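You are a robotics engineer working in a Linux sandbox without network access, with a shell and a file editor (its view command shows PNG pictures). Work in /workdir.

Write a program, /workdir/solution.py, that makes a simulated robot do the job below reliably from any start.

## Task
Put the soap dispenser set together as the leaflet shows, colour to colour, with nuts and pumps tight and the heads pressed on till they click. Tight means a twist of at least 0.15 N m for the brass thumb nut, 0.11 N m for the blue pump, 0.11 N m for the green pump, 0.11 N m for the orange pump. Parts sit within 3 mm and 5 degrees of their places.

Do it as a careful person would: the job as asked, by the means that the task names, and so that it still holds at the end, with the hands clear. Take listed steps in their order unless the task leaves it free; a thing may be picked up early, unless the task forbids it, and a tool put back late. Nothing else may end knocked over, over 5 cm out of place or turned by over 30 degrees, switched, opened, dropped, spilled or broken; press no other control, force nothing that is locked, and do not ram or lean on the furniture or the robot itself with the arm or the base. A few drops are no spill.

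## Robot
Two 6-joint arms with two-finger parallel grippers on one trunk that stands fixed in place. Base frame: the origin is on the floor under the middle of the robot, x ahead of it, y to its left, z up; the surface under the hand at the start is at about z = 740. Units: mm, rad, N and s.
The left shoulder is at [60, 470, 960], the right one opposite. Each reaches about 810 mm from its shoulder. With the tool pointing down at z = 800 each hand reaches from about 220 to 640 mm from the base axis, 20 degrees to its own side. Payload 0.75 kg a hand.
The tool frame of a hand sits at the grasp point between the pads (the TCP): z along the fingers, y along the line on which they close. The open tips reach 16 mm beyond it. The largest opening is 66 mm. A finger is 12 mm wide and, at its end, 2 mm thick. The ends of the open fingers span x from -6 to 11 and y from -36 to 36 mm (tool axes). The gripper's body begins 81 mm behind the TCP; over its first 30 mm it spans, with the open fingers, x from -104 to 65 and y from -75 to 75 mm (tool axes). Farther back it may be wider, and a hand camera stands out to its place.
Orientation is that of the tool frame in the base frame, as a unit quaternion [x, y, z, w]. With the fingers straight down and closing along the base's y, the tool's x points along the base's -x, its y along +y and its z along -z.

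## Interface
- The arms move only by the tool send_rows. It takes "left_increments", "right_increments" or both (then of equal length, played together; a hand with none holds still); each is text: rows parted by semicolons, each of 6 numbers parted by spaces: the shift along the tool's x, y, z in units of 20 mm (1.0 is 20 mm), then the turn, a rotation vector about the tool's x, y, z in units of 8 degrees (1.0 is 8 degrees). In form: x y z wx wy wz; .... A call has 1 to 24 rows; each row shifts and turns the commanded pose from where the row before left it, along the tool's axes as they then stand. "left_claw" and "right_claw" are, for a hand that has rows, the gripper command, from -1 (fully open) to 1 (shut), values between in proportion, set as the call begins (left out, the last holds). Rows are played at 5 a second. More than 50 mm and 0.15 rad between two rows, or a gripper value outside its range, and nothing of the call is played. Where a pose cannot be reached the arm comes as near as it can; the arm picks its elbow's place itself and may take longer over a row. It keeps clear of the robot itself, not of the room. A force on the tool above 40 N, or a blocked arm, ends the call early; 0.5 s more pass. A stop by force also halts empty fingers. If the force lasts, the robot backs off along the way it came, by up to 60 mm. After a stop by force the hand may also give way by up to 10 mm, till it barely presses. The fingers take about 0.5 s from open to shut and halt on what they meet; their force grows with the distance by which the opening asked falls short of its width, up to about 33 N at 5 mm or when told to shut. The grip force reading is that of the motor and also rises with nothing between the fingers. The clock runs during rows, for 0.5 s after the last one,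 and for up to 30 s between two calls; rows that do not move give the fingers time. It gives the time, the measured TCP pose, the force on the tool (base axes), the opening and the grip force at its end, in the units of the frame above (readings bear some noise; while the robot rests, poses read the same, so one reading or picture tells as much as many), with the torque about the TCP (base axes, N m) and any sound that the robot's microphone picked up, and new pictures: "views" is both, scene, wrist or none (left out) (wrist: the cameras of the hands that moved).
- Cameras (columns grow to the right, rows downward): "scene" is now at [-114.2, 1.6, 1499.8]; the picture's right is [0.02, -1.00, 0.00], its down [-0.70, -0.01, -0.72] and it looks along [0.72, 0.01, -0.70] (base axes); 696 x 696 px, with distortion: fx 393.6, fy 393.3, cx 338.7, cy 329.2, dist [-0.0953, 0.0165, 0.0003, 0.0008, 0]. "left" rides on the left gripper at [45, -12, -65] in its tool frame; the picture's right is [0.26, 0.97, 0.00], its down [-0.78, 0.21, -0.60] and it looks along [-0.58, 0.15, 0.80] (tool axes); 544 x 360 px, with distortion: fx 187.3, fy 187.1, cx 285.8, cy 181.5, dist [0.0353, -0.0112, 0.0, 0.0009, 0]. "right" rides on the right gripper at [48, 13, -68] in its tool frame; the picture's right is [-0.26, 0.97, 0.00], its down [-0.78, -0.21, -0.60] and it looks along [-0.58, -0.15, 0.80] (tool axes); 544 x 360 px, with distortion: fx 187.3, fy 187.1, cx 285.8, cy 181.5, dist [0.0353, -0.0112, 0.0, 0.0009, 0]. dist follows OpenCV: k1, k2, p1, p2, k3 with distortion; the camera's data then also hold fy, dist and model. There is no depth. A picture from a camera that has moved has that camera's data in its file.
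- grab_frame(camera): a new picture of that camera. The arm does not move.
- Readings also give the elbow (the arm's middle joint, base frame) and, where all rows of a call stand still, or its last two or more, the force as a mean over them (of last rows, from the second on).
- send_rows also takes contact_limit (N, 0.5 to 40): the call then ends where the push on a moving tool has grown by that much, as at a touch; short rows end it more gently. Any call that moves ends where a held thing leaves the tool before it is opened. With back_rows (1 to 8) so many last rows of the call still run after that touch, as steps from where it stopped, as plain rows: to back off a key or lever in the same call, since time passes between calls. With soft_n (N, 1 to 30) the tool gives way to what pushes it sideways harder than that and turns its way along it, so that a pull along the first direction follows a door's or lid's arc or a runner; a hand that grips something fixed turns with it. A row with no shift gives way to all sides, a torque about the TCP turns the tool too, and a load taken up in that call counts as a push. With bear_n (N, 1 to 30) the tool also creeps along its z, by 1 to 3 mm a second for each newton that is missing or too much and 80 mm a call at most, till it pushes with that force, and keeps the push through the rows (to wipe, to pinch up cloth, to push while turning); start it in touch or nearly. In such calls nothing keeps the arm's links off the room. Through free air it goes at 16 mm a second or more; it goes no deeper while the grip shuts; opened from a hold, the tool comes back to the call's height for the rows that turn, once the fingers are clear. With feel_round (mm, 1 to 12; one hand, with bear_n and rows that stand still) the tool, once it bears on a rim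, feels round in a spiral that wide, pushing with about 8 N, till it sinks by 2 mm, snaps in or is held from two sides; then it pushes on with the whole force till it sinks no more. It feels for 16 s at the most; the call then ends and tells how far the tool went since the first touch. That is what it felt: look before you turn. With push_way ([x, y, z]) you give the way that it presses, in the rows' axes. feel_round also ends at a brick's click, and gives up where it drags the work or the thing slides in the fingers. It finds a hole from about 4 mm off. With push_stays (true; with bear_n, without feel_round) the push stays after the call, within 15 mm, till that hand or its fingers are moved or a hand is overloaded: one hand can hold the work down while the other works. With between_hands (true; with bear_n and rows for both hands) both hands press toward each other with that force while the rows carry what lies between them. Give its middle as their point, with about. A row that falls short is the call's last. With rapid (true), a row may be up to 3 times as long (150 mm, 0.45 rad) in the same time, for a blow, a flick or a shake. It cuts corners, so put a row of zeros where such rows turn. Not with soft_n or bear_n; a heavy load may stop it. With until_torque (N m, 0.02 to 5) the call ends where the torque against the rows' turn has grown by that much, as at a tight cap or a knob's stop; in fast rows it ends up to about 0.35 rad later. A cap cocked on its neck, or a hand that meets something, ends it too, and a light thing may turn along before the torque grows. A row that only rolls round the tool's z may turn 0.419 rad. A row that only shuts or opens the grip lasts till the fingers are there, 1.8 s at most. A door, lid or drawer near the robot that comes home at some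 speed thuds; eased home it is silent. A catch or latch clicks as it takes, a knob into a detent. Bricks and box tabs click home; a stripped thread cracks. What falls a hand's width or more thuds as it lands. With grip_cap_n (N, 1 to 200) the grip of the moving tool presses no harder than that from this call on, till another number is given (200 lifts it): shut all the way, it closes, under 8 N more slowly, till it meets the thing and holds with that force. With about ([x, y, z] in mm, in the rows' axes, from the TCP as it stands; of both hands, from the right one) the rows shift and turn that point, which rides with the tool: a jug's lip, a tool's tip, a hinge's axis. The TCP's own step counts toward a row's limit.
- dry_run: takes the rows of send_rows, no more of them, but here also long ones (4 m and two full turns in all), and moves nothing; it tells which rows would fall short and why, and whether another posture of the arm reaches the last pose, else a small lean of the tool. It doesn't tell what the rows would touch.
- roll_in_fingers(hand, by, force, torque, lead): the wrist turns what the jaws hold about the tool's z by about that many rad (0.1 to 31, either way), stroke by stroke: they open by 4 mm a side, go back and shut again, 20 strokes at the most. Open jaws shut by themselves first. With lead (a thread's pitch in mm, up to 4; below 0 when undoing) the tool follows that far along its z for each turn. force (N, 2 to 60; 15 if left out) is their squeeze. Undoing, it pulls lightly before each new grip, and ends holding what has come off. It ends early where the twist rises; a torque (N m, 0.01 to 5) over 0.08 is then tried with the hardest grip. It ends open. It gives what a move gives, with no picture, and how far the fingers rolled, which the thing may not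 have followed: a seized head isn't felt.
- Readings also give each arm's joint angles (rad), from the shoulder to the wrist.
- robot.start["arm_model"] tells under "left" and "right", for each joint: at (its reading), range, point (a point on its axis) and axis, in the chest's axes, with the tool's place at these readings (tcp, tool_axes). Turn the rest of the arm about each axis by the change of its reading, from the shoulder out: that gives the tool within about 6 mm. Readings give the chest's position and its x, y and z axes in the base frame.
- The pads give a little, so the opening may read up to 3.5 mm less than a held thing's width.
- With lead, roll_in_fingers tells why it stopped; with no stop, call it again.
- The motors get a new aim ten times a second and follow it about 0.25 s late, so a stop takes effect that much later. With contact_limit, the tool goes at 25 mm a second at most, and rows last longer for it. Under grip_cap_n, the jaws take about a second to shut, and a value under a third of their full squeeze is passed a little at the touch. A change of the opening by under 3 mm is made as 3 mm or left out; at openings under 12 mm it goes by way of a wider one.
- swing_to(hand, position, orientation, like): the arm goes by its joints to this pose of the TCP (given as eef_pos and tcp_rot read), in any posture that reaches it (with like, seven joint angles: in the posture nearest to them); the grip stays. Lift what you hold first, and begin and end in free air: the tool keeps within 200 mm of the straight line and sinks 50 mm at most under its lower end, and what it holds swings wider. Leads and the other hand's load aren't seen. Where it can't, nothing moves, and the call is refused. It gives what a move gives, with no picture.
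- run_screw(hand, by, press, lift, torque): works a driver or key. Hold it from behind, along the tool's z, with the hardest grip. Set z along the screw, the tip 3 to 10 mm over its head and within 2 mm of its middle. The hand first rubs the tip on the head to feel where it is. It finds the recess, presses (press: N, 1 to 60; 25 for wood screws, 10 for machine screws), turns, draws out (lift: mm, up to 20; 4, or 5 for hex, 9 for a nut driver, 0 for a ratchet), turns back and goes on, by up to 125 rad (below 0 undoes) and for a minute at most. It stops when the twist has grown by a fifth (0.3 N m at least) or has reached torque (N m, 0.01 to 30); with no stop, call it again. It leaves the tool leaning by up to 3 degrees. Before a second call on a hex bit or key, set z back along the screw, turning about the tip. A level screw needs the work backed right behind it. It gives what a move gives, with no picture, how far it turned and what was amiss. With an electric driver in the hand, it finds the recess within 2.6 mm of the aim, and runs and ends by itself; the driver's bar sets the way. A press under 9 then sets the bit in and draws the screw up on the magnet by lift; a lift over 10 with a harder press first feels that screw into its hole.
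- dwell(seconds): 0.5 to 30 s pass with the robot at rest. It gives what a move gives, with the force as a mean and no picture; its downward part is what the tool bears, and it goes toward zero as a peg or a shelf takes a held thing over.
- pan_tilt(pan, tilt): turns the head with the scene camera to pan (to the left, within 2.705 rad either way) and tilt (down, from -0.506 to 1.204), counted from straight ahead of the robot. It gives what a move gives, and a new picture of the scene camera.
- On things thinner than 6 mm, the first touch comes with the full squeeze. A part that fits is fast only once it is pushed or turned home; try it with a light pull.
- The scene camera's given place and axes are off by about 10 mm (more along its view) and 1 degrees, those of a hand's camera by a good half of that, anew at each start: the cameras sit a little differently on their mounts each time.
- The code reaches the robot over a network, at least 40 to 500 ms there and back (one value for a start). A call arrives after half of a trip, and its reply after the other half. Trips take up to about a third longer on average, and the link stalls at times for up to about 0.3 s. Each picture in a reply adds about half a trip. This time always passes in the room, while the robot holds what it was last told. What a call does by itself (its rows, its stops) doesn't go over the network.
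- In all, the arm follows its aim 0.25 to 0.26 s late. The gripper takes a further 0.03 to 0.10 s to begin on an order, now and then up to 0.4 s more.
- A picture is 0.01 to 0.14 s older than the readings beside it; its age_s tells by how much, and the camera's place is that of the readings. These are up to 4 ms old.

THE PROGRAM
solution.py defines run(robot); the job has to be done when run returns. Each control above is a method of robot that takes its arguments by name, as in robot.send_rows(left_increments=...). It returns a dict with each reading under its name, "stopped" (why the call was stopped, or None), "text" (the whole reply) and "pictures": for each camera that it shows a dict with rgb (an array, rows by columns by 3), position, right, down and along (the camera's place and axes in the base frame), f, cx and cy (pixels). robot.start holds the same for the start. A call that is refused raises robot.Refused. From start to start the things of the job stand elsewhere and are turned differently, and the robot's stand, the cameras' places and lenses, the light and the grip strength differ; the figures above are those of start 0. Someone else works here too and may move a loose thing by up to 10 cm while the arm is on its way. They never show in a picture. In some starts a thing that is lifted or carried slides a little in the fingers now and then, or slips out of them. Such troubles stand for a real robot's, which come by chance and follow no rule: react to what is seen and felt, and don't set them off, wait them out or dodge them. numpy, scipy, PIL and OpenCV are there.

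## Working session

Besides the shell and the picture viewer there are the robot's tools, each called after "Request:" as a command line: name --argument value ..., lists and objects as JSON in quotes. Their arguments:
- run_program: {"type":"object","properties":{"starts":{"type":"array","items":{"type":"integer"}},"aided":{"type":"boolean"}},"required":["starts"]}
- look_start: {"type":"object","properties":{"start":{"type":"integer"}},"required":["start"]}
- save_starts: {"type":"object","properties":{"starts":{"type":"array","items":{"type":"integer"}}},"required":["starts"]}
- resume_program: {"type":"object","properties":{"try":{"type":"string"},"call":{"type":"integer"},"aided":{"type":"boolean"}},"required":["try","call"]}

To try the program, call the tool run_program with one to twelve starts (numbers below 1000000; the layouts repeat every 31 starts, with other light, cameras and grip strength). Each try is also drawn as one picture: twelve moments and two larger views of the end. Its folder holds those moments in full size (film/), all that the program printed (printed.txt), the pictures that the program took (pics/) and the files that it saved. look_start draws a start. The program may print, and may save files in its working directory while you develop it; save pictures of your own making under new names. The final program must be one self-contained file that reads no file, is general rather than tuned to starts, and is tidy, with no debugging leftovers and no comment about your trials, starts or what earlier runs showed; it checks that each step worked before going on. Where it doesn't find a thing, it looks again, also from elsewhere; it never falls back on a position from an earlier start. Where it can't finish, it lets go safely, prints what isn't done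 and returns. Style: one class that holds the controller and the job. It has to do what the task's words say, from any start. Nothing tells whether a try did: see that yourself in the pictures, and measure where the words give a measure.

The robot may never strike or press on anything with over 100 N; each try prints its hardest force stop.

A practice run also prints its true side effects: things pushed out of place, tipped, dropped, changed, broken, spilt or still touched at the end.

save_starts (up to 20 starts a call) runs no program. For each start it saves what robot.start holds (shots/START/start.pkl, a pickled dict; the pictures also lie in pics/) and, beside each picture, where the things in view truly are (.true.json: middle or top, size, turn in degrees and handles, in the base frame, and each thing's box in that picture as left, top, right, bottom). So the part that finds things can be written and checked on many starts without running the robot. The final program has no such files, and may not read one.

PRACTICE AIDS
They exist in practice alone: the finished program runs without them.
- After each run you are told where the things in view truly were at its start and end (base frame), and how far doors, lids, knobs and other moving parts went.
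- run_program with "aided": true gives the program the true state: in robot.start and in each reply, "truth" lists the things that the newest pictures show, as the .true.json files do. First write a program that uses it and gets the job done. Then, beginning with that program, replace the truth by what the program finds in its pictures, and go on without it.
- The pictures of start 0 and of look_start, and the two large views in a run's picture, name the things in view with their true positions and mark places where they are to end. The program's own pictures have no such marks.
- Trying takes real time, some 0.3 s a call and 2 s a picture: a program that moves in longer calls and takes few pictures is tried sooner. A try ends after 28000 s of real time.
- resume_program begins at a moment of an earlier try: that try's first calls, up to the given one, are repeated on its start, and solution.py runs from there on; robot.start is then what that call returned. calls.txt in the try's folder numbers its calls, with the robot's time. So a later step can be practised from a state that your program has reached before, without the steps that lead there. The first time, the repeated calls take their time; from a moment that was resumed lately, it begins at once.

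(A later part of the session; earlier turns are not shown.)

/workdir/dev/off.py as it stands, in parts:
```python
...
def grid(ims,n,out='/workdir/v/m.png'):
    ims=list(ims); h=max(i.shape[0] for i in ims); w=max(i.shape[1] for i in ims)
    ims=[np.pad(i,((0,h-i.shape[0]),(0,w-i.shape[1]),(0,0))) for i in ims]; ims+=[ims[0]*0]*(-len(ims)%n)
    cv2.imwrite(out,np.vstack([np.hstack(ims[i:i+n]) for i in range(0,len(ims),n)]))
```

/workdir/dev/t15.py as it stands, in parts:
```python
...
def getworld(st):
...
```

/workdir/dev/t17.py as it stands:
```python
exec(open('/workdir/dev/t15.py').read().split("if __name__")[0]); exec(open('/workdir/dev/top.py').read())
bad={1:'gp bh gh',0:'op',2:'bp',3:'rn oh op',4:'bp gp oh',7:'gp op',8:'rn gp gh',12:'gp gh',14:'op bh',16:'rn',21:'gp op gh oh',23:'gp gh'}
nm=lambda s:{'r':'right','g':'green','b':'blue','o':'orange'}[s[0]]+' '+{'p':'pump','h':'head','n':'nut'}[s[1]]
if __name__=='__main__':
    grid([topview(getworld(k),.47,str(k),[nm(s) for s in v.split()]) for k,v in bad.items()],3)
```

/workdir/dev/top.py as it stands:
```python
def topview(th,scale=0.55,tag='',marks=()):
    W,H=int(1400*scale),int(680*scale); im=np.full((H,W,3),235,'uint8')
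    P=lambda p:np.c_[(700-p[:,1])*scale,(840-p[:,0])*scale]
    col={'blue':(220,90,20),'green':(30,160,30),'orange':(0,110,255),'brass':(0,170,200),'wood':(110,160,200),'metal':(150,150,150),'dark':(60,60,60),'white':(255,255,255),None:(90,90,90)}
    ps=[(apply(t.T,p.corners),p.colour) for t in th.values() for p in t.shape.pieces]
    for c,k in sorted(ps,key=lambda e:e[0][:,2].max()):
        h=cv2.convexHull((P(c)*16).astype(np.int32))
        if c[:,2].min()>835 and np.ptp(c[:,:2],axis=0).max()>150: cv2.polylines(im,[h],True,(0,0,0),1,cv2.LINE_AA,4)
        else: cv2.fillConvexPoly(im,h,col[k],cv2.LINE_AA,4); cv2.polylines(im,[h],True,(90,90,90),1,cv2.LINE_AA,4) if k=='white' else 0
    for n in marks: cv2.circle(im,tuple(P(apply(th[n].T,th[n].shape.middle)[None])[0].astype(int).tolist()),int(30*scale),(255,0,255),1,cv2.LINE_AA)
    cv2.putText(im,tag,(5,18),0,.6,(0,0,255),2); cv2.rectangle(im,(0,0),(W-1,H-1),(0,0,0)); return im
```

Request:
run_program --starts '[5,6,9,10,13,15,17,18,19]' --aided true

```text
start 5: the program ran to its end; ended at 227 s after 121 calls; force stops 0; side effects: none; picture: runs/038_start5/film.png
truly, at the start (base frame, mm): neck bar middle [302.0, 144.0, 759.0], turned -76.0 degrees; blue dispenser bottle middle [430.0, 312.0, 800.0], turned 101.0 degrees; green dispenser bottle middle [545.0, 374.0, 800.0], turned 24.0 degrees; orange dispenser bottle middle [317.0, 514.0, 800.0], turned 99.0 degrees; brass thumb nut middle [264.0, 363.0, 748.0], turned 23.0 degrees; brass thumb nut middle [583.0, 161.0, 748.0], turned 94.0 degrees; blue pump middle [590.0, -279.0, 754.0], turned -127.0 degrees; blue pump head middle [393.0, -432.0, 751.0], turned 64.0 degrees; green pump middle [547.0, -63.0, 754.0], turned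 -102.0 degrees; green pump head middle [275.0, -195.0, 751.0], turned -87.0 degrees; orange pump middle [415.0, -189.0, 757.0], turned 178.0 degrees; orange pump head middle [255.0, -310.0, 751.0], turned -101.0 degrees; bar rest middle [302.0, 144.0, 748.0], turned -76.0 degrees; dispenser stand middle [468.0, 50.0, 803.0], turned -90.0 degrees; peg board middle [348.0, -260.0, 752.0], turned -90.0 degrees; pump holder middle [482.0, -301.0, 794.0], turned -92.0 degrees
truly, at the end (base frame, mm): neck bar middle [302.0, 144.0, 759.0], turned -76.0 degrees; blue dispenser bottle middle [430.0, 312.0, 800.0], turned 101.0 degrees; green dispenser bottle middle [545.0, 374.0, 800.0], turned 24.0 degrees; orange dispenser bottle middle [317.0, 514.0, 800.0], turned 99.0 degrees; brass thumb nut middle [264.0, 363.0, 748.0], turned 23.0 degrees; brass thumb nut middle [583.0, 161.0, 748.0], turned 94.0 degrees; blue pump middle [590.0, -279.0, 754.0], turned -127.0 degrees; blue pump head middle [393.0, -432.0, 751.0], turned 64.0 degrees; green pump middle [547.0, -63.0, 754.0], turned -102.0 degrees; green pump head middle [275.0, -195.0, 751.0], turned -87.0 degrees; orange pump middle [415.0, -189.0, 757.0], turned 178.0 degrees; orange pump head middle [255.0, -310.0, 751.0], turned -101.0 degrees
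share 0.807170356900149
[468.9  52.4 740. ] 0.15963009429098268 [659.9 -38.8 740. ] 170.78066539764404

start 6: the program ran to its end; ended at 214 s after 121 calls; force stops 0; side effects: none; picture: runs/038_start6/film.png
truly, at the start (base frame, mm): neck bar middle [334.0, 69.0, 759.0], turned -86.0 degrees; blue dispenser bottle middle [412.0, 304.0, 800.0], turned -85.0 degrees; green dispenser bottle middle [597.0, 354.0, 800.0], turned -62.0 degrees; orange dispenser bottle middle [376.0, 394.0, 800.0], turned -82.0 degrees; brass thumb nut middle [652.0, 192.0, 748.0], turned 113.0 degrees; brass thumb nut middle [544.0, 134.0, 748.0], turned 103.0 degrees; blue pump middle [652.0, -145.0, 754.0], turned 57.0 degrees; blue pump head middle [234.0, -230.0, 751.0], turned -16.0 degrees; green pump middle [317.0, -427.0, 754.0], turned 135.0 degrees; green pump head middle [259.0, -402.0, 751.0], turned -20.0 degrees; orange pump middle [491.0, -445.0, 754.0], turned 77.0 degrees; orange pump head middle [381.0, -296.0, 751.0], turned -87.0 degrees; bar rest middle [334.0, 69.0, 748.0], turned -86.0 degrees; dispenser stand middle [468.0, 0.0, 803.0], turned -90.0 degrees; peg board middle [337.0, -283.0, 752.0], turned -95.0 degrees; pump holder middle [546.0, -358.0, 794.0], turned -98.0 degrees
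truly, at the end (base frame, mm): neck bar middle [334.0, 69.0, 759.0], turned -86.0 degrees; blue dispenser bottle middle [412.0, 304.0, 800.0], turned -85.0 degrees; green dispenser bottle middle [597.0, 354.0, 800.0], turned -62.0 degrees; orange dispenser bottle middle [376.0, 394.0, 800.0], turned -82.0 degrees; brass thumb nut middle [652.0, 192.0, 748.0], turned 113.0 degrees; brass thumb nut middle [544.0, 134.0, 748.0], turned 103.0 degrees; blue pump middle [652.0, -145.0, 754.0], turned 57.0 degrees; blue pump head middle [234.0, -230.0, 751.0], turned -16.0 degrees; green pump middle [317.0, -427.0, 754.0], turned 135.0 degrees; green pump head middle [259.0, -402.0, 751.0], turned -20.0 degrees; orange pump middle [491.0, -445.0, 754.0], turned 77.0 degrees; orange pump head middle [381.0, -296.0, 751.0], turned -87.0 degrees; pump holder middle [546.0, -358.0, 794.0], turned -98.0 degrees
share 0.7477133561834651
[470.    6.5 739.8] 0.2141018948051745 [697.4 -57.7 739.5] 163.72330570220947

start 9: the program ran to its end; ended at 210 s after 122 calls; force stops 0; side effects: none; picture: runs/038_start9/film.png
truly, at the start (base frame, mm): neck bar middle [315.0, 107.0, 759.0], turned -90.0 degrees; blue dispenser bottle middle [219.0, 492.0, 800.0], turned 68.0 degrees; green dispenser bottle middle [237.0, 324.0, 800.0], turned -26.0 degrees; orange dispenser bottle middle [324.0, 446.0, 800.0], turned 67.0 degrees; brass thumb nut middle [316.0, 330.0, 748.0], turned 111.0 degrees; blue pump middle [533.0, -161.0, 754.0], turned -134.0 degrees; blue pump head middle [511.0, -283.0, 751.0], turned -179.0 degrees; green pump middle [524.0, -17.0, 754.0], turned 52.0 degrees; green pump head middle [411.0, -438.0, 751.0], turned 101.0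 degrees; orange pump middle [393.0, -189.0, 754.0], turned 69.0 degrees; orange pump head middle [321.0, -392.0, 751.0], turned -29.0 degrees; bar rest middle [315.0, 107.0, 748.0], turned -90.0 degrees; dispenser stand middle [418.0, 50.0, 803.0], turned -90.0 degrees; pump holder middle [438.0, -270.0, 794.0], turned -90.0 degrees; peg board middle [298.0, -260.0, 752.0], turned -90.0 degrees; leaflet middle [716.0, 19.0, 873.0], turned -90.0 degrees
truly, at the end (base frame, mm): neck bar middle [315.0, 107.0, 759.0], turned -90.0 degrees; blue dispenser bottle middle [219.0, 492.0, 800.0], turned 68.0 degrees; green dispenser bottle middle [237.0, 324.0, 800.0], turned -26.0 degrees; orange dispenser bottle middle [324.0, 446.0, 800.0], turned 67.0 degrees; brass thumb nut middle [316.0, 330.0, 748.0], turned 111.0 degrees; brass thumb nut middle [204.0, 83.0, 748.0], turned 166.0 degrees; blue pump middle [533.0, -161.0, 754.0], turned -134.0 degrees; green pump middle [524.0, -17.0, 754.0], turned 52.0 degrees; green pump head middle [411.0, -438.0, 751.0], turned 101.0 degrees; orange pump middle [393.0, -189.0, 754.0], turned 69.0 degrees; orange pump head middle [321.0, -392.0, 751.0], turned -29.0 degrees
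share 0.8026184813446469
[419.2  49.7 739.9] -1.5358527379916113e-05 [625.4  19.6 740.1] 167.79720282554626

start 10: the program ran to its end; ended at 204 s after 119 calls; force stops 0; side effects: none; picture: runs/038_start10/film.png
truly, at the start (base frame, mm): neck bar middle [257.0, -29.0, 759.0], turned -87.0 degrees; blue dispenser bottle middle [360.0, 393.0, 800.0], turned 153.0 degrees; green dispenser bottle middle [405.0, 205.0, 800.0], turned 126.0 degrees; orange dispenser bottle middle [243.0, 328.0, 800.0], turned 67.0 degrees; brass thumb nut middle [542.0, 53.0, 748.0], turned -146.0 degrees; brass thumb nut middle [342.0, 76.0, 748.0], turned 179.0 degrees; blue pump middle [564.0, -78.0, 754.0], turned -40.0 degrees; blue pump head middle [317.0, -84.0, 751.0], turned 161.0 degrees; green pump middle [604.0, -311.0, 754.0], turned 17.0 degrees; green pump head middle [290.0, -439.0, 751.0], turned 163.0 degrees; orange pump middle [434.0, -363.0, 754.0], turned 93.0 degrees; orange pump head middle [402.0, -516.0, 751.0], turned 6.0 degrees; bar rest middle [257.0, -29.0, 748.0], turned -87.0 degrees; dispenser stand middle [418.0, -50.0, 803.0], turned -90.0 degrees; pump holder middle [508.0, -388.0, 794.0], turned -75.0 degrees; peg board middle [342.0, -417.0, 752.0], turned -80.0 degrees
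truly, at the end (base frame, mm): neck bar middle [257.0, -29.0, 759.0], turned -87.0 degrees; blue dispenser bottle middle [360.0, 393.0, 800.0], turned 153.0 degrees; green dispenser bottle middle [405.0, 205.0, 800.0], turned 126.0 degrees; orange dispenser bottle middle [243.0, 328.0, 800.0], turned 67.0 degrees; brass thumb nut middle [542.0, 53.0, 748.0], turned -146.0 degrees; brass thumb nut middle [342.0, 76.0, 748.0], turned 179.0 degrees; blue pump middle [564.0, -78.0, 754.0], turned -40.0 degrees; blue pump head middle [317.0, -84.0, 751.0], turned 161.0 degrees; green pump middle [604.0, -311.0, 754.0], turned 17.0 degrees; green pump head middle [290.0, -439.0, 751.0], turned 163.0 degrees; orange pump middle [434.0, -363.0, 754.0], turned 93.0 degrees; orange pump head middle [402.0, -516.0, 751.0], turned 6.0 degrees; pump holder middle [508.0, -388.0, 794.0], turned -75.0 degrees; peg board middle [342.0, -417.0, 752.0], turned -80.0 degrees
share 0.7692904857065713
[422.4 -55.  739.8] -0.5919594506011278 [628.3  36.  740. ] 164.85585474967957

start 13: the program ran to its end; ended at 182 s after 116 calls; force stops 0; side effects: none; picture: runs/038_start13/film.png
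truly, at the start (base frame, mm): neck bar middle [354.0, 69.0, 759.0], turned -97.0 degrees; blue dispenser bottle middle [348.0, 286.0, 800.0], turned -144.0 degrees; green dispenser bottle middle [394.0, 512.0, 800.0], turned 91.0 degrees; orange dispenser bottle middle [592.0, 443.0, 800.0], turned 83.0 degrees; brass thumb nut middle [612.0, 198.0, 748.0], turned 146.0 degrees; brass thumb nut middle [447.0, 296.0, 748.0], turned 22.0 degrees; blue pump middle [697.0, -340.0, 754.0], turned -164.0 degrees; blue pump head middle [315.0, -255.0, 751.0], turned -164.0 degrees; green pump middle [582.0, -170.0, 754.0], turned 174.0 degrees; green pump head middle [367.0, -191.0, 763.0], turned 5.0 degrees; orange pump middle [537.0, -363.0, 754.0], turned 156.0 degrees; orange pump head middle [315.0, -172.0, 751.0], turned 166.0 degrees; bar rest middle [354.0, 69.0, 748.0], turned -97.0 degrees; peg board middle [391.0, -240.0, 752.0], turned -85.0 degrees; dispenser stand middle [518.0, 100.0, 803.0], turned -90.0 degrees; pump holder middle [635.0, -239.0, 794.0], turned -101.0 degrees
truly, at the end (base frame, mm): neck bar middle [354.0, 69.0, 759.0], turned -97.0 degrees; blue dispenser bottle middle [348.0, 286.0, 800.0], turned -144.0 degrees; green dispenser bottle middle [394.0, 512.0, 800.0], turned 91.0 degrees; orange dispenser bottle middle [592.0, 443.0, 800.0], turned 83.0 degrees; brass thumb nut middle [612.0, 198.0, 748.0], turned 146.0 degrees; brass thumb nut middle [447.0, 296.0, 748.0], turned 22.0 degrees; blue pump middle [697.0, -340.0, 754.0], turned -164.0 degrees; blue pump head middle [315.0, -255.0, 751.0], turned -164.0 degrees; green pump middle [582.0, -170.0, 754.0], turned 174.0 degrees; green pump head middle [367.0, -191.0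, 763.0], turned 5.0 degrees; orange pump middle [537.0, -363.0, 754.0], turned 156.0 degrees; orange pump head middle [315.0, -172.0, 751.0], turned 166.0 degrees
share 0.8352668990178017
[520.2  96.6 739.7] 0.06646538913040365 [712.  189.4 740.1] 145.97925567626953

start 15: the program ran to its end; ended at 196 s after 123 calls; force stops 0; side effects: none; picture: runs/038_start15/film.png
truly, at the start (base frame, mm): neck bar middle [371.0, 129.0, 759.0], turned -87.0 degrees; blue dispenser bottle middle [567.0, 206.0, 800.0], turned -117.0 degrees; green dispenser bottle middle [377.0, 349.0, 800.0], turned 180.0 degrees; orange dispenser bottle middle [342.0, 453.0, 800.0], turned 110.0 degrees; brass thumb nut middle [258.0, 246.0, 748.0], turned -154.0 degrees; brass thumb nut middle [296.0, 382.0, 748.0], turned -180.0 degrees; blue pump middle [535.0, -369.0, 754.0], turned -65.0 degrees; blue pump head middle [275.0, -191.0, 751.0], turned 17.0 degrees; green pump middle [568.0, -88.0, 754.0], turned 139.0 degrees; green pump head middle [324.0, -355.0, 751.0], turned 73.0 degrees; orange pump middle [561.0, 60.0, 754.0], turned 133.0 degrees; orange pump head middle [427.0, -236.0, 763.0], turned 0.0 degrees; bar rest middle [371.0, 129.0, 748.0], turned -87.0 degrees; dispenser stand middle [468.0, 50.0, 803.0], turned -90.0 degrees; peg board middle [383.0, -318.0, 752.0], turned -110.0 degrees; pump holder middle [564.0, -281.0, 794.0], turned -71.0 degrees
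truly, at the end (base frame, mm): neck bar middle [371.0, 129.0, 759.0], turned -87.0 degrees; blue dispenser bottle middle [567.0, 206.0, 800.0], turned -117.0 degrees; green dispenser bottle middle [377.0, 349.0, 800.0], turned 180.0 degrees; orange dispenser bottle middle [342.0, 453.0, 800.0], turned 110.0 degrees; brass thumb nut middle [258.0, 246.0, 748.0], turned -154.0 degrees; brass thumb nut middle [296.0, 382.0, 748.0], turned -180.0 degrees; blue pump middle [535.0, -369.0, 754.0], turned -65.0 degrees; blue pump head middle [275.0, -191.0, 751.0], turned 17.0 degrees; green pump middle [568.0, -88.0, 754.0], turned 139.0 degrees; green pump head middle [324.0, -355.0, 751.0], turned 73.0 degrees; orange pump middle [561.0, 60.0, 754.0], turned 133.0 degrees; orange pump head middle [427.0, -236.0, 763.0], turned 0.0 degrees
share 0.7081240623920887
[475.1  43.8 740. ] -0.7426725421233451 [716.4  59.3 740.2] 162.18511486053467

start 17: the program ran to its end; ended at 178 s after 115 calls; force stops 0; side effects: none; picture: runs/038_start17/film.png
truly, at the start (base frame, mm): neck bar middle [292.0, -13.0, 759.0], turned -93.0 degrees; blue dispenser bottle middle [663.0, 298.0, 800.0], turned -132.0 degrees; green dispenser bottle middle [454.0, 237.0, 800.0], turned 99.0 degrees; orange dispenser bottle middle [475.0, 379.0, 800.0], turned 148.0 degrees; brass thumb nut middle [273.0, 192.0, 748.0], turned -32.0 degrees; brass thumb nut middle [256.0, 388.0, 748.0], turned -22.0 degrees; blue pump middle [604.0, -341.0, 754.0], turned -174.0 degrees; blue pump head middle [257.0, -277.0, 751.0], turned 17.0 degrees; green pump middle [398.0, -473.0, 754.0], turned 88.0 degrees; green pump head middle [538.0, -475.0, 751.0], turned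 -56.0 degrees; orange pump middle [269.0, -446.0, 754.0], turned -99.0 degrees; orange pump head middle [588.0, -132.0, 751.0], turned -71.0 degrees; peg board middle [348.0, -310.0, 752.0], turned -90.0 degrees; bar rest middle [292.0, -13.0, 748.0], turned -93.0 degrees; dispenser stand middle [468.0, 0.0, 803.0], turned -90.0 degrees; pump holder middle [530.0, -288.0, 794.0], turned -95.0 degrees
truly, at the end (base frame, mm): neck bar middle [292.0, -13.0, 759.0], turned -93.0 degrees; blue dispenser bottle middle [663.0, 298.0, 800.0], turned -132.0 degrees; green dispenser bottle middle [454.0, 237.0, 800.0], turned 99.0 degrees; orange dispenser bottle middle [475.0, 379.0, 800.0], turned 148.0 degrees; brass thumb nut middle [273.0, 192.0, 748.0], turned -32.0 degrees; brass thumb nut middle [256.0, 388.0, 748.0], turned -22.0 degrees; blue pump middle [604.0, -341.0, 754.0], turned -174.0 degrees; blue pump head middle [257.0, -277.0, 751.0], turned 17.0 degrees; green pump middle [398.0, -473.0, 754.0], turned 88.0 degrees; green pump head middle [538.0, -475.0, 751.0], turned -56.0 degrees; orange pump middle [269.0, -446.0, 754.0], turned -99.0 degrees; orange pump head middle [588.0, -132.0, 751.0], turned -71.0 degrees
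share 0.7315476768729613
[467.7  -0.8 739.9] -0.05444576130153223 [703.   22.8 740. ] 150.1976180076599

start 18: the program ran to its end; ended at 228 s after 120 calls; force stops 0; side effects: none; picture: runs/038_start18/film.png
truly, at the start (base frame, mm): neck bar middle [298.0, 85.0, 759.0], turned -92.0 degrees; blue dispenser bottle middle [345.0, 591.0, 800.0], turned -177.0 degrees; green dispenser bottle middle [286.0, 306.0, 800.0], turned -24.0 degrees; orange dispenser bottle middle [498.0, 564.0, 800.0], turned -61.0 degrees; brass thumb nut middle [367.0, 422.0, 748.0], turned 104.0 degrees; brass thumb nut middle [616.0, 379.0, 748.0], turned 24.0 degrees; blue pump middle [313.0, -348.0, 755.0], turned 54.0 degrees; blue pump head middle [260.0, -121.0, 751.0], turned 121.0 degrees; green pump middle [610.0, 55.0, 754.0], turned 113.0 degrees; green pump head middle [366.0, -9.0, 751.0], turned -174.0 degrees; orange pump middle [434.0, -104.0, 754.0], turned -40.0 degrees; orange pump head middle [450.0, -388.0, 751.0], turned -15.0 degrees; bar rest middle [298.0, 85.0, 748.0], turned -92.0 degrees; peg board middle [348.0, -210.0, 752.0], turned -90.0 degrees; dispenser stand middle [468.0, 100.0, 803.0], turned -90.0 degrees; pump holder middle [488.0, -220.0, 794.0], turned -90.0 degrees
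truly, at the end (base frame, mm): neck bar middle [298.0, 85.0, 759.0], turned -92.0 degrees; blue dispenser bottle middle [345.0, 591.0, 800.0], turned -177.0 degrees; green dispenser bottle middle [286.0, 306.0, 800.0], turned -24.0 degrees; orange dispenser bottle middle [498.0, 564.0, 800.0], turned -61.0 degrees; brass thumb nut middle [367.0, 422.0, 748.0], turned 104.0 degrees; brass thumb nut middle [616.0, 379.0, 748.0], turned 24.0 degrees; blue pump middle [313.0, -348.0, 755.0], turned 54.0 degrees; blue pump head middle [260.0, -121.0, 751.0], turned 121.0 degrees; green pump middle [610.0, 55.0, 754.0], turned 113.0 degrees; green pump head middle [366.0, -9.0, 751.0], turned -174.0 degrees; orange pump middle [434.0, -104.0, 754.0], turned -40.0 degrees; orange pump head middle [450.0, -388.0, 751.0], turned -15.0 degrees
share 0.680438690661383
[466.5 104.4 740. ] 0.25147942926841155 [668.1 118.3 739.7] 178.6729130744934

start 19: the program ran to its end; ended at 190 s after 121 calls; force stops 0; side effects: none; picture: runs/038_start19/film.png
truly, at the start (base frame, mm): neck bar middle [307.0, 119.0, 759.0], turned -91.0 degrees; blue dispenser bottle middle [537.0, 522.0, 800.0], turned -100.0 degrees; green dispenser bottle middle [572.0, 344.0, 800.0], turned -139.0 degrees; orange dispenser bottle middle [342.0, 412.0, 800.0], turned 72.0 degrees; brass thumb nut middle [541.0, 154.0, 748.0], turned 137.0 degrees; brass thumb nut middle [473.0, 376.0, 748.0], turned 87.0 degrees; blue pump middle [598.0, -280.0, 754.0], turned 55.0 degrees; blue pump head middle [238.0, 24.0, 751.0], turned 156.0 degrees; green pump middle [414.0, -56.0, 754.0], turned 101.0 degrees; green pump head middle [302.0, -314.0, 751.0], turned 4.0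 degrees; orange pump middle [600.0, 114.0, 754.0], turned -123.0 degrees; orange pump head middle [383.0, 111.0, 751.0], turned -102.0 degrees; bar rest middle [307.0, 119.0, 748.0], turned -91.0 degrees; dispenser stand middle [468.0, 150.0, 803.0], turned -90.0 degrees; peg board middle [325.0, -191.0, 752.0], turned -91.0 degrees; pump holder middle [563.0, -155.0, 794.0], turned -99.0 degrees
truly, at the end (base frame, mm): neck bar middle [307.0, 119.0, 759.0], turned -91.0 degrees; blue dispenser bottle middle [537.0, 522.0, 800.0], turned -100.0 degrees; green dispenser bottle middle [572.0, 344.0, 800.0], turned -139.0 degrees; orange dispenser bottle middle [342.0, 412.0, 800.0], turned 72.0 degrees; brass thumb nut middle [541.0, 154.0, 748.0], turned 137.0 degrees; brass thumb nut middle [473.0, 376.0, 748.0], turned 87.0 degrees; blue pump middle [598.0, -280.0, 754.0], turned 55.0 degrees; blue pump head middle [238.0, 24.0, 751.0], turned 156.0 degrees; green pump middle [414.0, -56.0, 754.0], turned 101.0 degrees; green pump head middle [302.0, -314.0, 751.0], turned 4.0 degrees; orange pump middle [600.0, 114.0, 754.0], turned -123.0 degrees; orange pump head middle [383.0, 111.0, 751.0], turned -102.0 degrees
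share 0.7649352282859392
[469.8 146.  740.2] -0.18189621159628566 [708.1 185.1 740.6] 155.6172981262207
```

Request:
run_program --starts '[20,22,24,25,27,28,29,30]' --aided true

```text
start 20: the program ran to its end; ended at 174 s after 115 calls; force stops 0; side effects: none; picture: runs/039_start20/film.png
truly, at the start (base frame, mm): neck bar middle [382.0, 14.0, 759.0], turned -96.0 degrees; blue dispenser bottle middle [556.0, 173.0, 800.0], turned -19.0 degrees; green dispenser bottle middle [632.0, 68.0, 800.0], turned 125.0 degrees; orange dispenser bottle middle [448.0, 326.0, 800.0], turned -92.0 degrees; brass thumb nut middle [411.0, 210.0, 748.0], turned 124.0 degrees; brass thumb nut middle [540.0, 263.0, 748.0], turned -29.0 degrees; blue pump middle [651.0, -328.0, 754.0], turned -161.0 degrees; blue pump head middle [314.0, -326.0, 751.0], turned 27.0 degrees; green pump middle [456.0, -391.0, 754.0], turned 104.0 degrees; green pump head middle [482.0, -529.0, 751.0], turned 117.0 degrees; orange pump middle [316.0, -472.0, 754.0], turned 154.0 degrees; orange pump head middle [437.0, -221.0, 751.0], turned 176.0 degrees; peg board middle [398.0, -360.0, 752.0], turned -90.0 degrees; pump holder middle [538.0, -370.0, 794.0], turned -90.0 degrees; bar rest middle [382.0, 14.0, 748.0], turned -96.0 degrees; dispenser stand middle [518.0, -50.0, 803.0], turned -90.0 degrees
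truly, at the end (base frame, mm): neck bar middle [382.0, 14.0, 759.0], turned -96.0 degrees; blue dispenser bottle middle [556.0, 173.0, 800.0], turned -19.0 degrees; green dispenser bottle middle [632.0, 68.0, 800.0], turned 125.0 degrees; orange dispenser bottle middle [448.0, 326.0, 800.0], turned -92.0 degrees; brass thumb nut middle [411.0, 210.0, 748.0], turned 124.0 degrees; brass thumb nut middle [540.0, 263.0, 748.0], turned -29.0 degrees; blue pump middle [651.0, -328.0, 754.0], turned -161.0 degrees; blue pump head middle [314.0, -326.0, 751.0], turned 27.0 degrees; green pump middle [456.0, -391.0, 754.0], turned 104.0 degrees; green pump head middle [482.0, -529.0, 751.0], turned 117.0 degrees; orange pump middle [316.0, -472.0, 754.0], turned 154.0 degrees; orange pump head middle [437.0, -221.0, 751.0], turned 176.0 degrees; pump holder middle [538.0, -370.0, 794.0], turned -90.0 degrees; peg board middle [398.0, -360.0, 752.0], turned -90.0 degrees
share 0.7962407692395815
[520.8 -46.1 740.2] 0.3418116626024427 [744.5 -24.4 740.3] 122.77301955223083

start 22: the program ran to its end; ended at 214 s after 121 calls; force stops 0; side effects: none; picture: runs/039_start22/film.png
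truly, at the start (base frame, mm): neck bar middle [341.0, 84.0, 759.0], turned -81.0 degrees; blue dispenser bottle middle [300.0, 387.0, 800.0], turned 23.0 degrees; green dispenser bottle middle [372.0, 297.0, 800.0], turned -83.0 degrees; orange dispenser bottle middle [526.0, 350.0, 800.0], turned 118.0 degrees; brass thumb nut middle [408.0, 413.0, 748.0], turned 174.0 degrees; brass thumb nut middle [557.0, 164.0, 748.0], turned 80.0 degrees; blue pump middle [274.0, -293.0, 753.0], turned 170.0 degrees; blue pump head middle [357.0, -216.0, 763.0], turned 147.0 degrees; green pump middle [359.0, -381.0, 754.0], turned -11.0 degrees; green pump head middle [464.0, -357.0, 751.0], turned -84.0 degrees; orange pump middle [604.0, -129.0, 754.0], turned -87.0 degrees; orange pump head middle [253.0, -193.0, 751.0], turned -172.0 degrees; bar rest middle [341.0, 84.0, 748.0], turned -81.0 degrees; dispenser stand middle [468.0, 100.0, 803.0], turned -90.0 degrees; peg board middle [379.0, -215.0, 752.0], turned -101.0 degrees; pump holder middle [513.0, -184.0, 794.0], turned -107.0 degrees
truly, at the end (base frame, mm): neck bar middle [341.0, 84.0, 759.0], turned -81.0 degrees; blue dispenser bottle middle [300.0, 387.0, 800.0], turned 23.0 degrees; green dispenser bottle middle [372.0, 297.0, 800.0], turned -83.0 degrees; orange dispenser bottle middle [526.0, 350.0, 800.0], turned 118.0 degrees; brass thumb nut middle [408.0, 413.0, 748.0], turned 174.0 degrees; brass thumb nut middle [557.0, 164.0, 748.0], turned 80.0 degrees; blue pump middle [274.0, -293.0, 753.0], turned 170.0 degrees; blue pump head middle [357.0, -216.0, 763.0], turned 147.0 degrees; green pump middle [359.0, -381.0, 754.0], turned -11.0 degrees; green pump head middle [464.0, -357.0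, 751.0], turned -84.0 degrees; orange pump middle [604.0, -129.0, 754.0], turned -87.0 degrees; orange pump head middle [253.0, -193.0, 751.0], turned -172.0 degrees
share 0.7373151504948453
[475.9  94.7 740.1] -0.5467587595194461 [715.9  43.4 740.4] 142.29795789718628

start 24: the program ran to its end; ended at 191 s after 120 calls; force stops 0; side effects: none; picture: runs/039_start24/film.png
truly, at the start (base frame, mm): neck bar middle [286.0, 146.0, 759.0], turned -100.0 degrees; blue dispenser bottle middle [387.0, 418.0, 800.0], turned -83.0 degrees; green dispenser bottle middle [293.0, 402.0, 800.0], turned -110.0 degrees; orange dispenser bottle middle [330.0, 583.0, 800.0], turned 60.0 degrees; brass thumb nut middle [609.0, 306.0, 748.0], turned -55.0 degrees; brass thumb nut middle [498.0, 517.0, 748.0], turned -139.0 degrees; blue pump middle [442.0, -279.0, 758.0], turned -85.0 degrees; blue pump head middle [384.0, 152.0, 751.0], turned 62.0 degrees; green pump middle [539.0, -279.0, 754.0], turned -161.0 degrees; green pump head middle [333.0, -182.0, 763.0], turned 96.0 degrees; orange pump middle [580.0, 151.0, 754.0], turned 62.0 degrees; orange pump head middle [593.0, -122.0, 751.0], turned -162.0 degrees; peg board middle [344.0, -159.0, 752.0], turned -87.0 degrees; pump holder middle [488.0, -160.0, 794.0], turned -102.0 degrees; bar rest middle [286.0, 146.0, 748.0], turned -100.0 degrees; dispenser stand middle [468.0, 150.0, 803.0], turned -90.0 degrees
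truly, at the end (base frame, mm): neck bar middle [286.0, 146.0, 759.0], turned -100.0 degrees; blue dispenser bottle middle [387.0, 418.0, 800.0], turned -83.0 degrees; green dispenser bottle middle [293.0, 402.0, 800.0], turned -110.0 degrees; orange dispenser bottle middle [330.0, 583.0, 800.0], turned 60.0 degrees; brass thumb nut middle [609.0, 306.0, 748.0], turned -55.0 degrees; brass thumb nut middle [498.0, 517.0, 748.0], turned -139.0 degrees; blue pump middle [442.0, -279.0, 758.0], turned -85.0 degrees; blue pump head middle [384.0, 152.0, 751.0], turned 62.0 degrees; green pump middle [539.0, -279.0, 754.0], turned -161.0 degrees; green pump head middle [333.0, -182.0, 763.0], turned 96.0 degrees; orange pump middle [580.0, 151.0, 754.0], turned 62.0 degrees; orange pump head middle [593.0, -122.0, 751.0], turned -162.0 degrees
share 0.73870922937925
[473.9 144.7 740.2] -0.6415941211294541 [697.6 173.5 740.3] 132.48117804527283

start 25: the program ran to its end; ended at 183 s after 116 calls; force stops 0; side effects: none; picture: runs/039_start25/film.png
truly, at the start (base frame, mm): neck bar middle [409.0, -35.0, 759.0], turned -92.0 degrees; blue dispenser bottle middle [391.0, 456.0, 800.0], turned 53.0 degrees; green dispenser bottle middle [566.0, 452.0, 800.0], turned -69.0 degrees; orange dispenser bottle middle [448.0, 297.0, 800.0], turned 153.0 degrees; brass thumb nut middle [542.0, 265.0, 748.0], turned 108.0 degrees; brass thumb nut middle [309.0, 346.0, 748.0], turned -31.0 degrees; blue pump middle [591.0, -465.0, 754.0], turned -122.0 degrees; blue pump head middle [671.0, -96.0, 751.0], turned 82.0 degrees; green pump middle [524.0, -377.0, 754.0], turned -27.0 degrees; green pump head middle [291.0, -149.0, 751.0], turned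 156.0 degrees; orange pump middle [628.0, -205.0, 754.0], turned 45.0 degrees; orange pump head middle [475.0, -294.0, 751.0], turned -138.0 degrees; bar rest middle [409.0, -35.0, 748.0], turned -92.0 degrees; dispenser stand middle [518.0, 50.0, 803.0], turned -90.0 degrees; peg board middle [425.0, -346.0, 752.0], turned -71.0 degrees; pump holder middle [560.0, -310.0, 794.0], turned -71.0 degrees
truly, at the end (base frame, mm): neck bar middle [409.0, -35.0, 759.0], turned -92.0 degrees; blue dispenser bottle middle [391.0, 456.0, 800.0], turned 53.0 degrees; green dispenser bottle middle [566.0, 452.0, 800.0], turned -69.0 degrees; orange dispenser bottle middle [448.0, 297.0, 800.0], turned 153.0 degrees; brass thumb nut middle [542.0, 265.0, 748.0], turned 108.0 degrees; brass thumb nut middle [309.0, 346.0, 748.0], turned -31.0 degrees; blue pump middle [591.0, -465.0, 754.0], turned -122.0 degrees; blue pump head middle [671.0, -96.0, 751.0], turned 82.0 degrees; green pump middle [524.0, -377.0, 754.0], turned -27.0 degrees; green pump head middle [291.0, -149.0, 751.0], turned 156.0 degrees; orange pump middle [628.0, -205.0, 754.0], turned 45.0 degrees; orange pump head middle [475.0, -294.0, 751.0], turned -138.0 degrees; peg board middle [425.0, -346.0, 752.0], turned -71.0 degrees
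share 0.783007426440136
[522.7  46.6 740.3] -0.6328507822778737 [680.9  41.9 740.6] 129.7561547756195

start 27: the program ran to its end; ended at 163 s after 115 calls; force stops 0; side effects: none; picture: runs/039_start27/film.png
truly, at the start (base frame, mm): neck bar middle [363.0, 50.0, 759.0], turned -90.0 degrees; blue dispenser bottle middle [595.0, 410.0, 800.0], turned -35.0 degrees; green dispenser bottle middle [375.0, 264.0, 800.0], turned 31.0 degrees; orange dispenser bottle middle [418.0, 367.0, 800.0], turned -167.0 degrees; brass thumb nut middle [521.0, 317.0, 748.0], turned -122.0 degrees; brass thumb nut middle [607.0, 210.0, 748.0], turned 118.0 degrees; blue pump middle [591.0, -385.0, 754.0], turned 138.0 degrees; blue pump head middle [624.0, -218.0, 751.0], turned 130.0 degrees; green pump middle [435.0, -103.0, 755.0], turned -159.0 degrees; green pump head middle [386.0, -235.0, 763.0], turned 90.0 degrees; orange pump middle [661.0, -143.0, 754.0], turned 91.0 degrees; orange pump head middle [295.0, -95.0, 751.0], turned -94.0 degrees; bar rest middle [363.0, 50.0, 748.0], turned -90.0 degrees; peg board middle [398.0, -260.0, 752.0], turned -90.0 degrees; pump holder middle [513.0, -292.0, 794.0], turned -93.0 degrees; dispenser stand middle [518.0, 50.0, 803.0], turned -90.0 degrees
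truly, at the end (base frame, mm): neck bar middle [363.0, 50.0, 759.0], turned -90.0 degrees; blue dispenser bottle middle [595.0, 410.0, 800.0], turned -35.0 degrees; green dispenser bottle middle [375.0, 264.0, 800.0], turned 31.0 degrees; orange dispenser bottle middle [418.0, 367.0, 800.0], turned -167.0 degrees; brass thumb nut middle [521.0, 317.0, 748.0], turned -122.0 degrees; brass thumb nut middle [607.0, 210.0, 748.0], turned 118.0 degrees; blue pump middle [591.0, -385.0, 754.0], turned 138.0 degrees; blue pump head middle [624.0, -218.0, 751.0], turned 130.0 degrees; green pump middle [435.0, -103.0, 755.0], turned -159.0 degrees; green pump head middle [386.0, -235.0, 763.0], turned 90.0 degrees; orange pump middle [661.0, -143.0, 754.0], turned 91.0 degrees; orange pump head middle [295.0, -95.0, 751.0], turned -94.0 degrees
share 0.802742562432749
[514.4  46.8 739.9] -0.2427258048879589 [757.2   5.9 739.9] 118.9893867969513

start 28: the program ran to its end; ended at 199 s after 120 calls; force stops 0; side effects: none; picture: runs/039_start28/film.png
truly, at the start (base frame, mm): neck bar middle [363.0, 26.0, 759.0], turned -97.0 degrees; blue dispenser bottle middle [539.0, 343.0, 800.0], turned 14.0 degrees; green dispenser bottle middle [362.0, 246.0, 800.0], turned -50.0 degrees; orange dispenser bottle middle [565.0, 251.0, 800.0], turned -140.0 degrees; brass thumb nut middle [602.0, 418.0, 748.0], turned -145.0 degrees; brass thumb nut middle [621.0, 357.0, 748.0], turned -22.0 degrees; blue pump middle [521.0, -393.0, 754.0], turned -9.0 degrees; blue pump head middle [236.0, -197.0, 751.0], turned -167.0 degrees; green pump middle [552.0, 47.0, 754.0], turned -125.0 degrees; green pump head middle [429.0, -427.0, 751.0], turned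 -156.0 degrees; orange pump middle [314.0, -317.0, 755.0], turned 13.0 degrees; orange pump head middle [437.0, -350.0, 751.0], turned -93.0 degrees; bar rest middle [363.0, 26.0, 748.0], turned -97.0 degrees; dispenser stand middle [468.0, 0.0, 803.0], turned -90.0 degrees; peg board middle [386.0, -325.0, 752.0], turned -80.0 degrees; pump holder middle [525.0, -312.0, 794.0], turned -80.0 degrees
truly, at the end (base frame, mm): neck bar middle [363.0, 26.0, 759.0], turned -97.0 degrees; blue dispenser bottle middle [539.0, 343.0, 800.0], turned 14.0 degrees; green dispenser bottle middle [362.0, 246.0, 800.0], turned -50.0 degrees; orange dispenser bottle middle [565.0, 251.0, 800.0], turned -140.0 degrees; brass thumb nut middle [602.0, 418.0, 748.0], turned -145.0 degrees; brass thumb nut middle [621.0, 357.0, 748.0], turned -22.0 degrees; blue pump middle [521.0, -393.0, 754.0], turned -9.0 degrees; blue pump head middle [236.0, -197.0, 751.0], turned -167.0 degrees; green pump middle [552.0, 47.0, 754.0], turned -125.0 degrees; green pump head middle [429.0, -427.0, 751.0], turned -156.0 degrees; orange pump middle [314.0, -317.0, 755.0], turned 13.0 degrees; orange pump head middle [437.0, -350.0, 751.0], turned -93.0 degrees
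share 0.7250452697047945
[473.6   6.5 740.1] 0.278658669533787 [683.5  34.9 740.2] 133.88568449020386

start 29: the program ran to its end; ended at 185 s after 118 calls; force stops 0; side effects: none; picture: runs/039_start29/film.png
truly, at the start (base frame, mm): neck bar middle [286.0, 48.0, 759.0], turned -83.0 degrees; blue dispenser bottle middle [488.0, 226.0, 800.0], turned 37.0 degrees; green dispenser bottle middle [325.0, 275.0, 800.0], turned 78.0 degrees; orange dispenser bottle middle [377.0, 437.0, 800.0], turned 128.0 degrees; brass thumb nut middle [378.0, 64.0, 748.0], turned -110.0 degrees; brass thumb nut middle [539.0, 373.0, 748.0], turned 127.0 degrees; blue pump middle [459.0, -509.0, 754.0], turned 148.0 degrees; blue pump head middle [275.0, -301.0, 751.0], turned 12.0 degrees; green pump middle [571.0, 32.0, 754.0], turned -88.0 degrees; green pump head middle [385.0, -123.0, 751.0], turned -72.0 degrees; orange pump middle [577.0, -329.0, 754.0], turned 3.0 degrees; orange pump head middle [570.0, -114.0, 751.0], turned 133.0 degrees; pump holder middle [454.0, -365.0, 794.0], turned -101.0 degrees; bar rest middle [286.0, 48.0, 748.0], turned -83.0 degrees; peg board middle [348.0, -310.0, 752.0], turned -90.0 degrees; dispenser stand middle [468.0, 0.0, 803.0], turned -90.0 degrees
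truly, at the end (base frame, mm): neck bar middle [286.0, 48.0, 759.0], turned -83.0 degrees; blue dispenser bottle middle [488.0, 226.0, 800.0], turned 37.0 degrees; green dispenser bottle middle [325.0, 275.0, 800.0], turned 78.0 degrees; orange dispenser bottle middle [377.0, 437.0, 800.0], turned 128.0 degrees; brass thumb nut middle [378.0, 64.0, 748.0], turned -110.0 degrees; brass thumb nut middle [539.0, 373.0, 748.0], turned 127.0 degrees; blue pump middle [459.0, -509.0, 754.0], turned 148.0 degrees; blue pump head middle [275.0, -301.0, 751.0], turned 12.0 degrees; green pump middle [571.0, 32.0, 754.0], turned -88.0 degrees; green pump head middle [385.0, -123.0, 751.0], turned -72.0 degrees; orange pump middle [577.0, -329.0, 754.0], turned 3.0 degrees; orange pump head middle [570.0, -114.0, 751.0], turned 133.0 degrees; pump holder middle [454.0, -365.0, 794.0], turned -101.0 degrees
share 0.7307877165562573
[469.1  -1.  740.1] -0.2662487692003679 [639.1  -1.8 740.1] 130.50857043266296

start 30: the program ran to its end; ended at 202 s after 117 calls; force stops 0; side effects: none; picture: runs/039_start30/film.png
truly, at the start (base frame, mm): neck bar middle [290.0, -33.0, 759.0], turned -99.0 degrees; blue dispenser bottle middle [576.0, 315.0, 800.0], turned 164.0 degrees; green dispenser bottle middle [285.0, 233.0, 800.0], turned 129.0 degrees; orange dispenser bottle middle [496.0, 463.0, 800.0], turned 160.0 degrees; brass thumb nut middle [367.0, 196.0, 748.0], turned 114.0 degrees; brass thumb nut middle [471.0, 256.0, 748.0], turned 77.0 degrees; blue pump middle [528.0, -469.0, 754.0], turned 137.0 degrees; blue pump head middle [430.0, -457.0, 751.0], turned -30.0 degrees; green pump middle [461.0, -400.0, 754.0], turned -88.0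 degrees; green pump head middle [286.0, -351.0, 751.0], turned 58.0 degrees; orange pump middle [227.0, -209.0, 754.0], turned 88.0 degrees; orange pump head middle [552.0, -207.0, 751.0], turned -2.0 degrees; bar rest middle [290.0, -33.0, 748.0], turned -99.0 degrees; dispenser stand middle [468.0, -50.0, 803.0], turned -90.0 degrees; peg board middle [333.0, -338.0, 752.0], turned -102.0 degrees; pump holder middle [518.0, -395.0, 794.0], turned -102.0 degrees
truly, at the end (base frame, mm): neck bar middle [290.0, -33.0, 759.0], turned -99.0 degrees; blue dispenser bottle middle [576.0, 315.0, 800.0], turned 164.0 degrees; green dispenser bottle middle [285.0, 233.0, 800.0], turned 129.0 degrees; orange dispenser bottle middle [496.0, 463.0, 800.0], turned 160.0 degrees; brass thumb nut middle [367.0, 196.0, 748.0], turned 114.0 degrees; brass thumb nut middle [471.0, 256.0, 748.0], turned 77.0 degrees; blue pump middle [528.0, -469.0, 754.0], turned 137.0 degrees; blue pump head middle [430.0, -457.0, 751.0], turned -30.0 degrees; green pump middle [461.0, -400.0, 754.0], turned -88.0 degrees; green pump head middle [286.0, -351.0, 751.0], turned 58.0 degrees; orange pump middle [227.0, -209.0, 754.0], turned 88.0 degrees; orange pump head middle [552.0, -207.0, 751.0], turned -2.0 degrees; pump holder middle [518.0, -395.0, 794.0], turned -102.0 degrees
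share 0.8106380559193112
[470.7 -54.3 740. ] -0.35617637084935355 [640.7 -55.4 740. ] 136.96905875205994
```

```bash
cd /workdir && OMP_NUM_THREADS=1 python3 dev/t12.py '038_*' '039_*' 2>&1 | cut -c1-330
```

```text
13 nec 0.8/0.97 peg 1.2/0.80 pum 1.7/0.72 bb 1.0/0.66(0.18) gb 1.8/0.41(0.17) ob 1.6/0.68(0.14) bn 0.1/0.82(0.64) bn 0.7/0.64(0.43) bp 2.7/0.62(0.31) gp 1.9/0.70(0.12) op 2.3/0.68(0.27) bh 1.1/0.70(0.43) gh 0.2/0.79(0.40) oh 1.3/0.66(0.38) t27
10 nec 0.7/0.90 peg 1.9/0.72 pum 1.1/0.78 bb 1.3/0.66(0.15) gb 0.7/0.52(0.09) ob 1.8/0.73(0.18) bn 0.8/0.83(0.67) bn 0.8/0.67(0.47) bp 0.8/0.79(0.38) gp 1.3/0.73(0.17) op 1.9/0.56(0.31) bh 0.6/0.85(0.54) gh 1.0/0.56(0.32) oh 2.1/0.58(0.31) t32
17 nec 1.4/0.95 peg 1.4/0.79 pum 2.3/0.55 bb 2.3/0.70(0.16) gb 0.8/0.53(0.07) ob 2.3/0.60(0.11) bn 0.9/0.79(0.63) bn 1.4/0.63(0.40) bp 3.3/0.56(0.12) gp 3.7/0.45(0.11) op 3.9/0.62(0.11) bh 2.4/0.51(0.33) gh 2.0/0.55(0.35) oh 1.3/0.64(0.37) t27
15 nec 0.4/0.95 peg 0.6/0.73 pum 1.0/0.69 bb 0.9/0.67(0.17) gb 2.1/0.61(0.10) ob 3.4/0.71(0.16) bn 0.6/0.73(0.61) bn 2.2/0.61(0.42) bp 2.0/0.74(0.29) gp 1.3/0.63(0.15) op 0.5/0.73(0.10) bh 1.3/0.64(0.36) gh 3.1/0.55(0.29) oh 2.0/0.45(0.23) t33
18 nec 0.8/0.95 peg 1.2/0.76 pum 2.5/0.65 *bb 3.3/0.63(0.19) l0 y-7 gb 1.4/0.59(0.10) ob 2.5/0.78(0.19) bn 1.7/0.72(0.64) bn 0.9/0.64(0.48) *bp 5.2/0.64(0.16) l1 y0 gp 1.2/0.68(0.32) op 1.0/0.75(0.13) bh 0.8/0.68(0.46) gh 0.9/0.77(0.40) oh 3.5/0.62(0.35) t28
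19 nec 1.5/0.86 peg 0.7/0.86 pum 0.7/0.55 bb 2.4/0.60(0.19) gb 1.2/0.47(0.11) ob 2.0/0.66(0.19) bn 0.4/0.79(0.73) bn 0.6/0.73(0.46) bp 1.0/0.62(0.16) gp 1.6/0.61(0.16) op 1.6/0.68(0.16) bh 1.3/0.73(0.44) gh 2.4/0.57(0.34) oh 1.3/0.80(0.49) t26
6 nec 0.6/0.88 peg 1.9/0.88 pum 0.6/0.73 bb 0.8/0.58(0.13) gb 4.3/0.50(0.10) ob 2.0/0.68(0.11) bn 1.4/0.78(0.62) bn 1.4/0.62(0.44) bp 1.9/0.78(0.27) gp 0.9/0.61(0.19) op 0.8/0.66(0.14) bh 1.3/0.63(0.40) gh 1.9/0.64(0.39) oh 1.2/0.73(0.40) t27
5 nec 0.6/0.87 peg 1.2/0.92 pum 2.0/0.65 bb 1.6/0.64(0.14) gb 0.8/0.60(0.18) ob 1.1/0.68(0.16) bn 0.9/0.81(0.79) bn 0.3/0.79(0.49) bp 1.4/0.70(0.19) gp 0.7/0.64(0.16) op 0.6/0.72(0.14) bh 2.2/0.55(0.37) gh 1.0/0.70(0.30) oh 1.0/0.66(0.33) t28
20 nec 0.8/0.98 peg 0.9/0.84 pum 1.1/0.59 bb 0.8/0.73(0.17) gb 1.5/0.52(0.18) ob 0.1/0.82(0.19) bn 0.9/0.79(0.73) bn 0.3/0.73(0.49) bp 0.4/0.58(0.13) gp 1.4/0.51(0.12) op 2.2/0.53(0.10) bh 2.5/0.59(0.33) gh 1.9/0.58(0.28) oh 1.2/0.70(0.33) t24
9 nec 0.9/0.89 peg 1.2/0.95 pum 1.0/0.75 *bb 1.7/0.62(0.37) l0 y7 *gb 1.2/0.49(0.13) l0 y-7 ob 1.1/0.72(0.18) *bn 271.2/0.78(0.74) l0 y0 bn 0.5/0.74(0.48) bp 0.9/0.70(0.21) gp 1.3/0.81(0.16) op 2.4/0.76(0.16) bh 1.6/0.66(0.36) gh 1.2/0.73(0.29) oh 0.8/0.72(0.42) t26
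22 nec 0.9/0.87 peg 1.7/0.66 pum 1.1/0.75 bb 2.1/0.59(0.18) gb 0.6/0.57(0.17) ob 1.5/0.68(0.08) bn 0.8/0.75(0.71) bn 1.3/0.71(0.46) bp 2.0/0.62(0.19) gp 2.4/0.58(0.13) op 0.8/0.64(0.13) bh 0.9/0.74(0.47) gh 3.0/0.65(0.28) oh 1.8/0.60(0.24) t23
24 nec 0.3/0.89 peg 0.3/0.76 pum 0.6/0.64 bb 3.5/0.63(0.17) gb 2.5/0.51(0.18) ob 3.4/0.70(0.18) bn 1.3/0.81(0.76) bn 2.4/0.76(0.50) bp 2.0/0.76(0.54) gp 1.4/0.63(0.13) op 1.1/0.78(0.37) bh 1.0/0.87(0.32) gh 1.3/0.63(0.27) oh 1.5/0.67(0.35) t24
25 nec 0.7/0.93 peg 0.9/0.96 pum 0.4/0.74 bb 3.7/0.62(0.12) gb 2.2/0.39(0.10) ob 0.8/0.62(0.23) bn 0.8/0.80(0.67) bn 1.1/0.67(0.48) bp 0.9/0.72(0.22) gp 0.3/0.70(0.20) op 0.6/0.75(0.17) bh 1.8/0.66(0.31) gh 1.0/0.71(0.40) oh 0.5/0.74(0.43) t21
27 nec 0.6/0.90 peg 0.8/0.62 pum 0.9/0.58 bb 0.8/0.68(0.15) gb 0.5/0.50(0.16) ob 1.2/0.70(0.19) bn 0.9/0.84(0.84) bn 0.8/0.84(0.62) bp 4.6/0.63(0.20) gp 0.8/0.72(0.21) op 1.4/0.59(0.11) bh 1.1/0.69(0.34) gh 0.7/0.62(0.31) oh 1.3/0.70(0.37) t22
28 nec 0.7/0.94 peg 1.1/0.71 pum 1.8/0.67 bb 2.3/0.61(0.19) gb 0.6/0.48(0.17) ob 1.5/0.71(0.28) bn 3.5/0.65(0.63) bn 2.5/0.64(0.46) bp 3.7/0.67(0.24) gp 0.9/0.58(0.16) op 1.4/0.72(0.18) bh 2.0/0.69(0.40) gh 1.5/0.58(0.39) oh 2.7/0.66(0.38) t22
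29 nec 0.4/0.94 peg 1.5/0.79 pum 0.7/0.61 bb 0.6/0.65(0.36) gb 1.6/0.63(0.12) ob 1.0/0.75(0.18) bn 0.5/0.84(0.75) bn 1.2/0.75(0.60) bp 1.6/0.59(0.12) gp 1.3/0.70(0.12) op 0.6/0.68(0.13) bh 0.7/0.55(0.33) gh 0.9/0.78(0.54) oh 0.8/0.79(0.35) t22
30 nec 0.8/0.89 peg 1.7/0.63 pum 2.5/0.58 bb 2.2/0.68(0.18) gb 1.8/0.55(0.20) ob 3.5/0.62(0.15) bn 1.0/0.76(0.71) bn 1.3/0.71(0.55) bp 4.2/0.60(0.18) gp 3.0/0.63(0.24) op 2.8/0.72(0.15) bh 2.5/0.52(0.31) gh 1.4/0.64(0.38) oh 0.3/0.72(0.30) t23
```

```bash
cd /workdir && cat > dev/t18.py <<'E'
exec(open('/workdir/dev/t17.py').read().split("if __name__")[0]) if 0 else None
exec(open('/workdir/dev/t15.py').read().split("if __name__")[0]); exec(open('/workdir/dev/top.py').read())
grid([topview(getworld(k),.5,str(k))[20:,210:] for k in (5,6,9,10,11,13,15,17,18,19,20,22,24,25,26,27,28,29,30)],4)
E
sed -i 's/cv2.putText(im,tag,(5,18)/cv2.putText(im,tag,(W-40,45)/' dev/top.py; OMP_NUM_THREADS=1 python3 dev/t18.py
```

```text
(no output)
```

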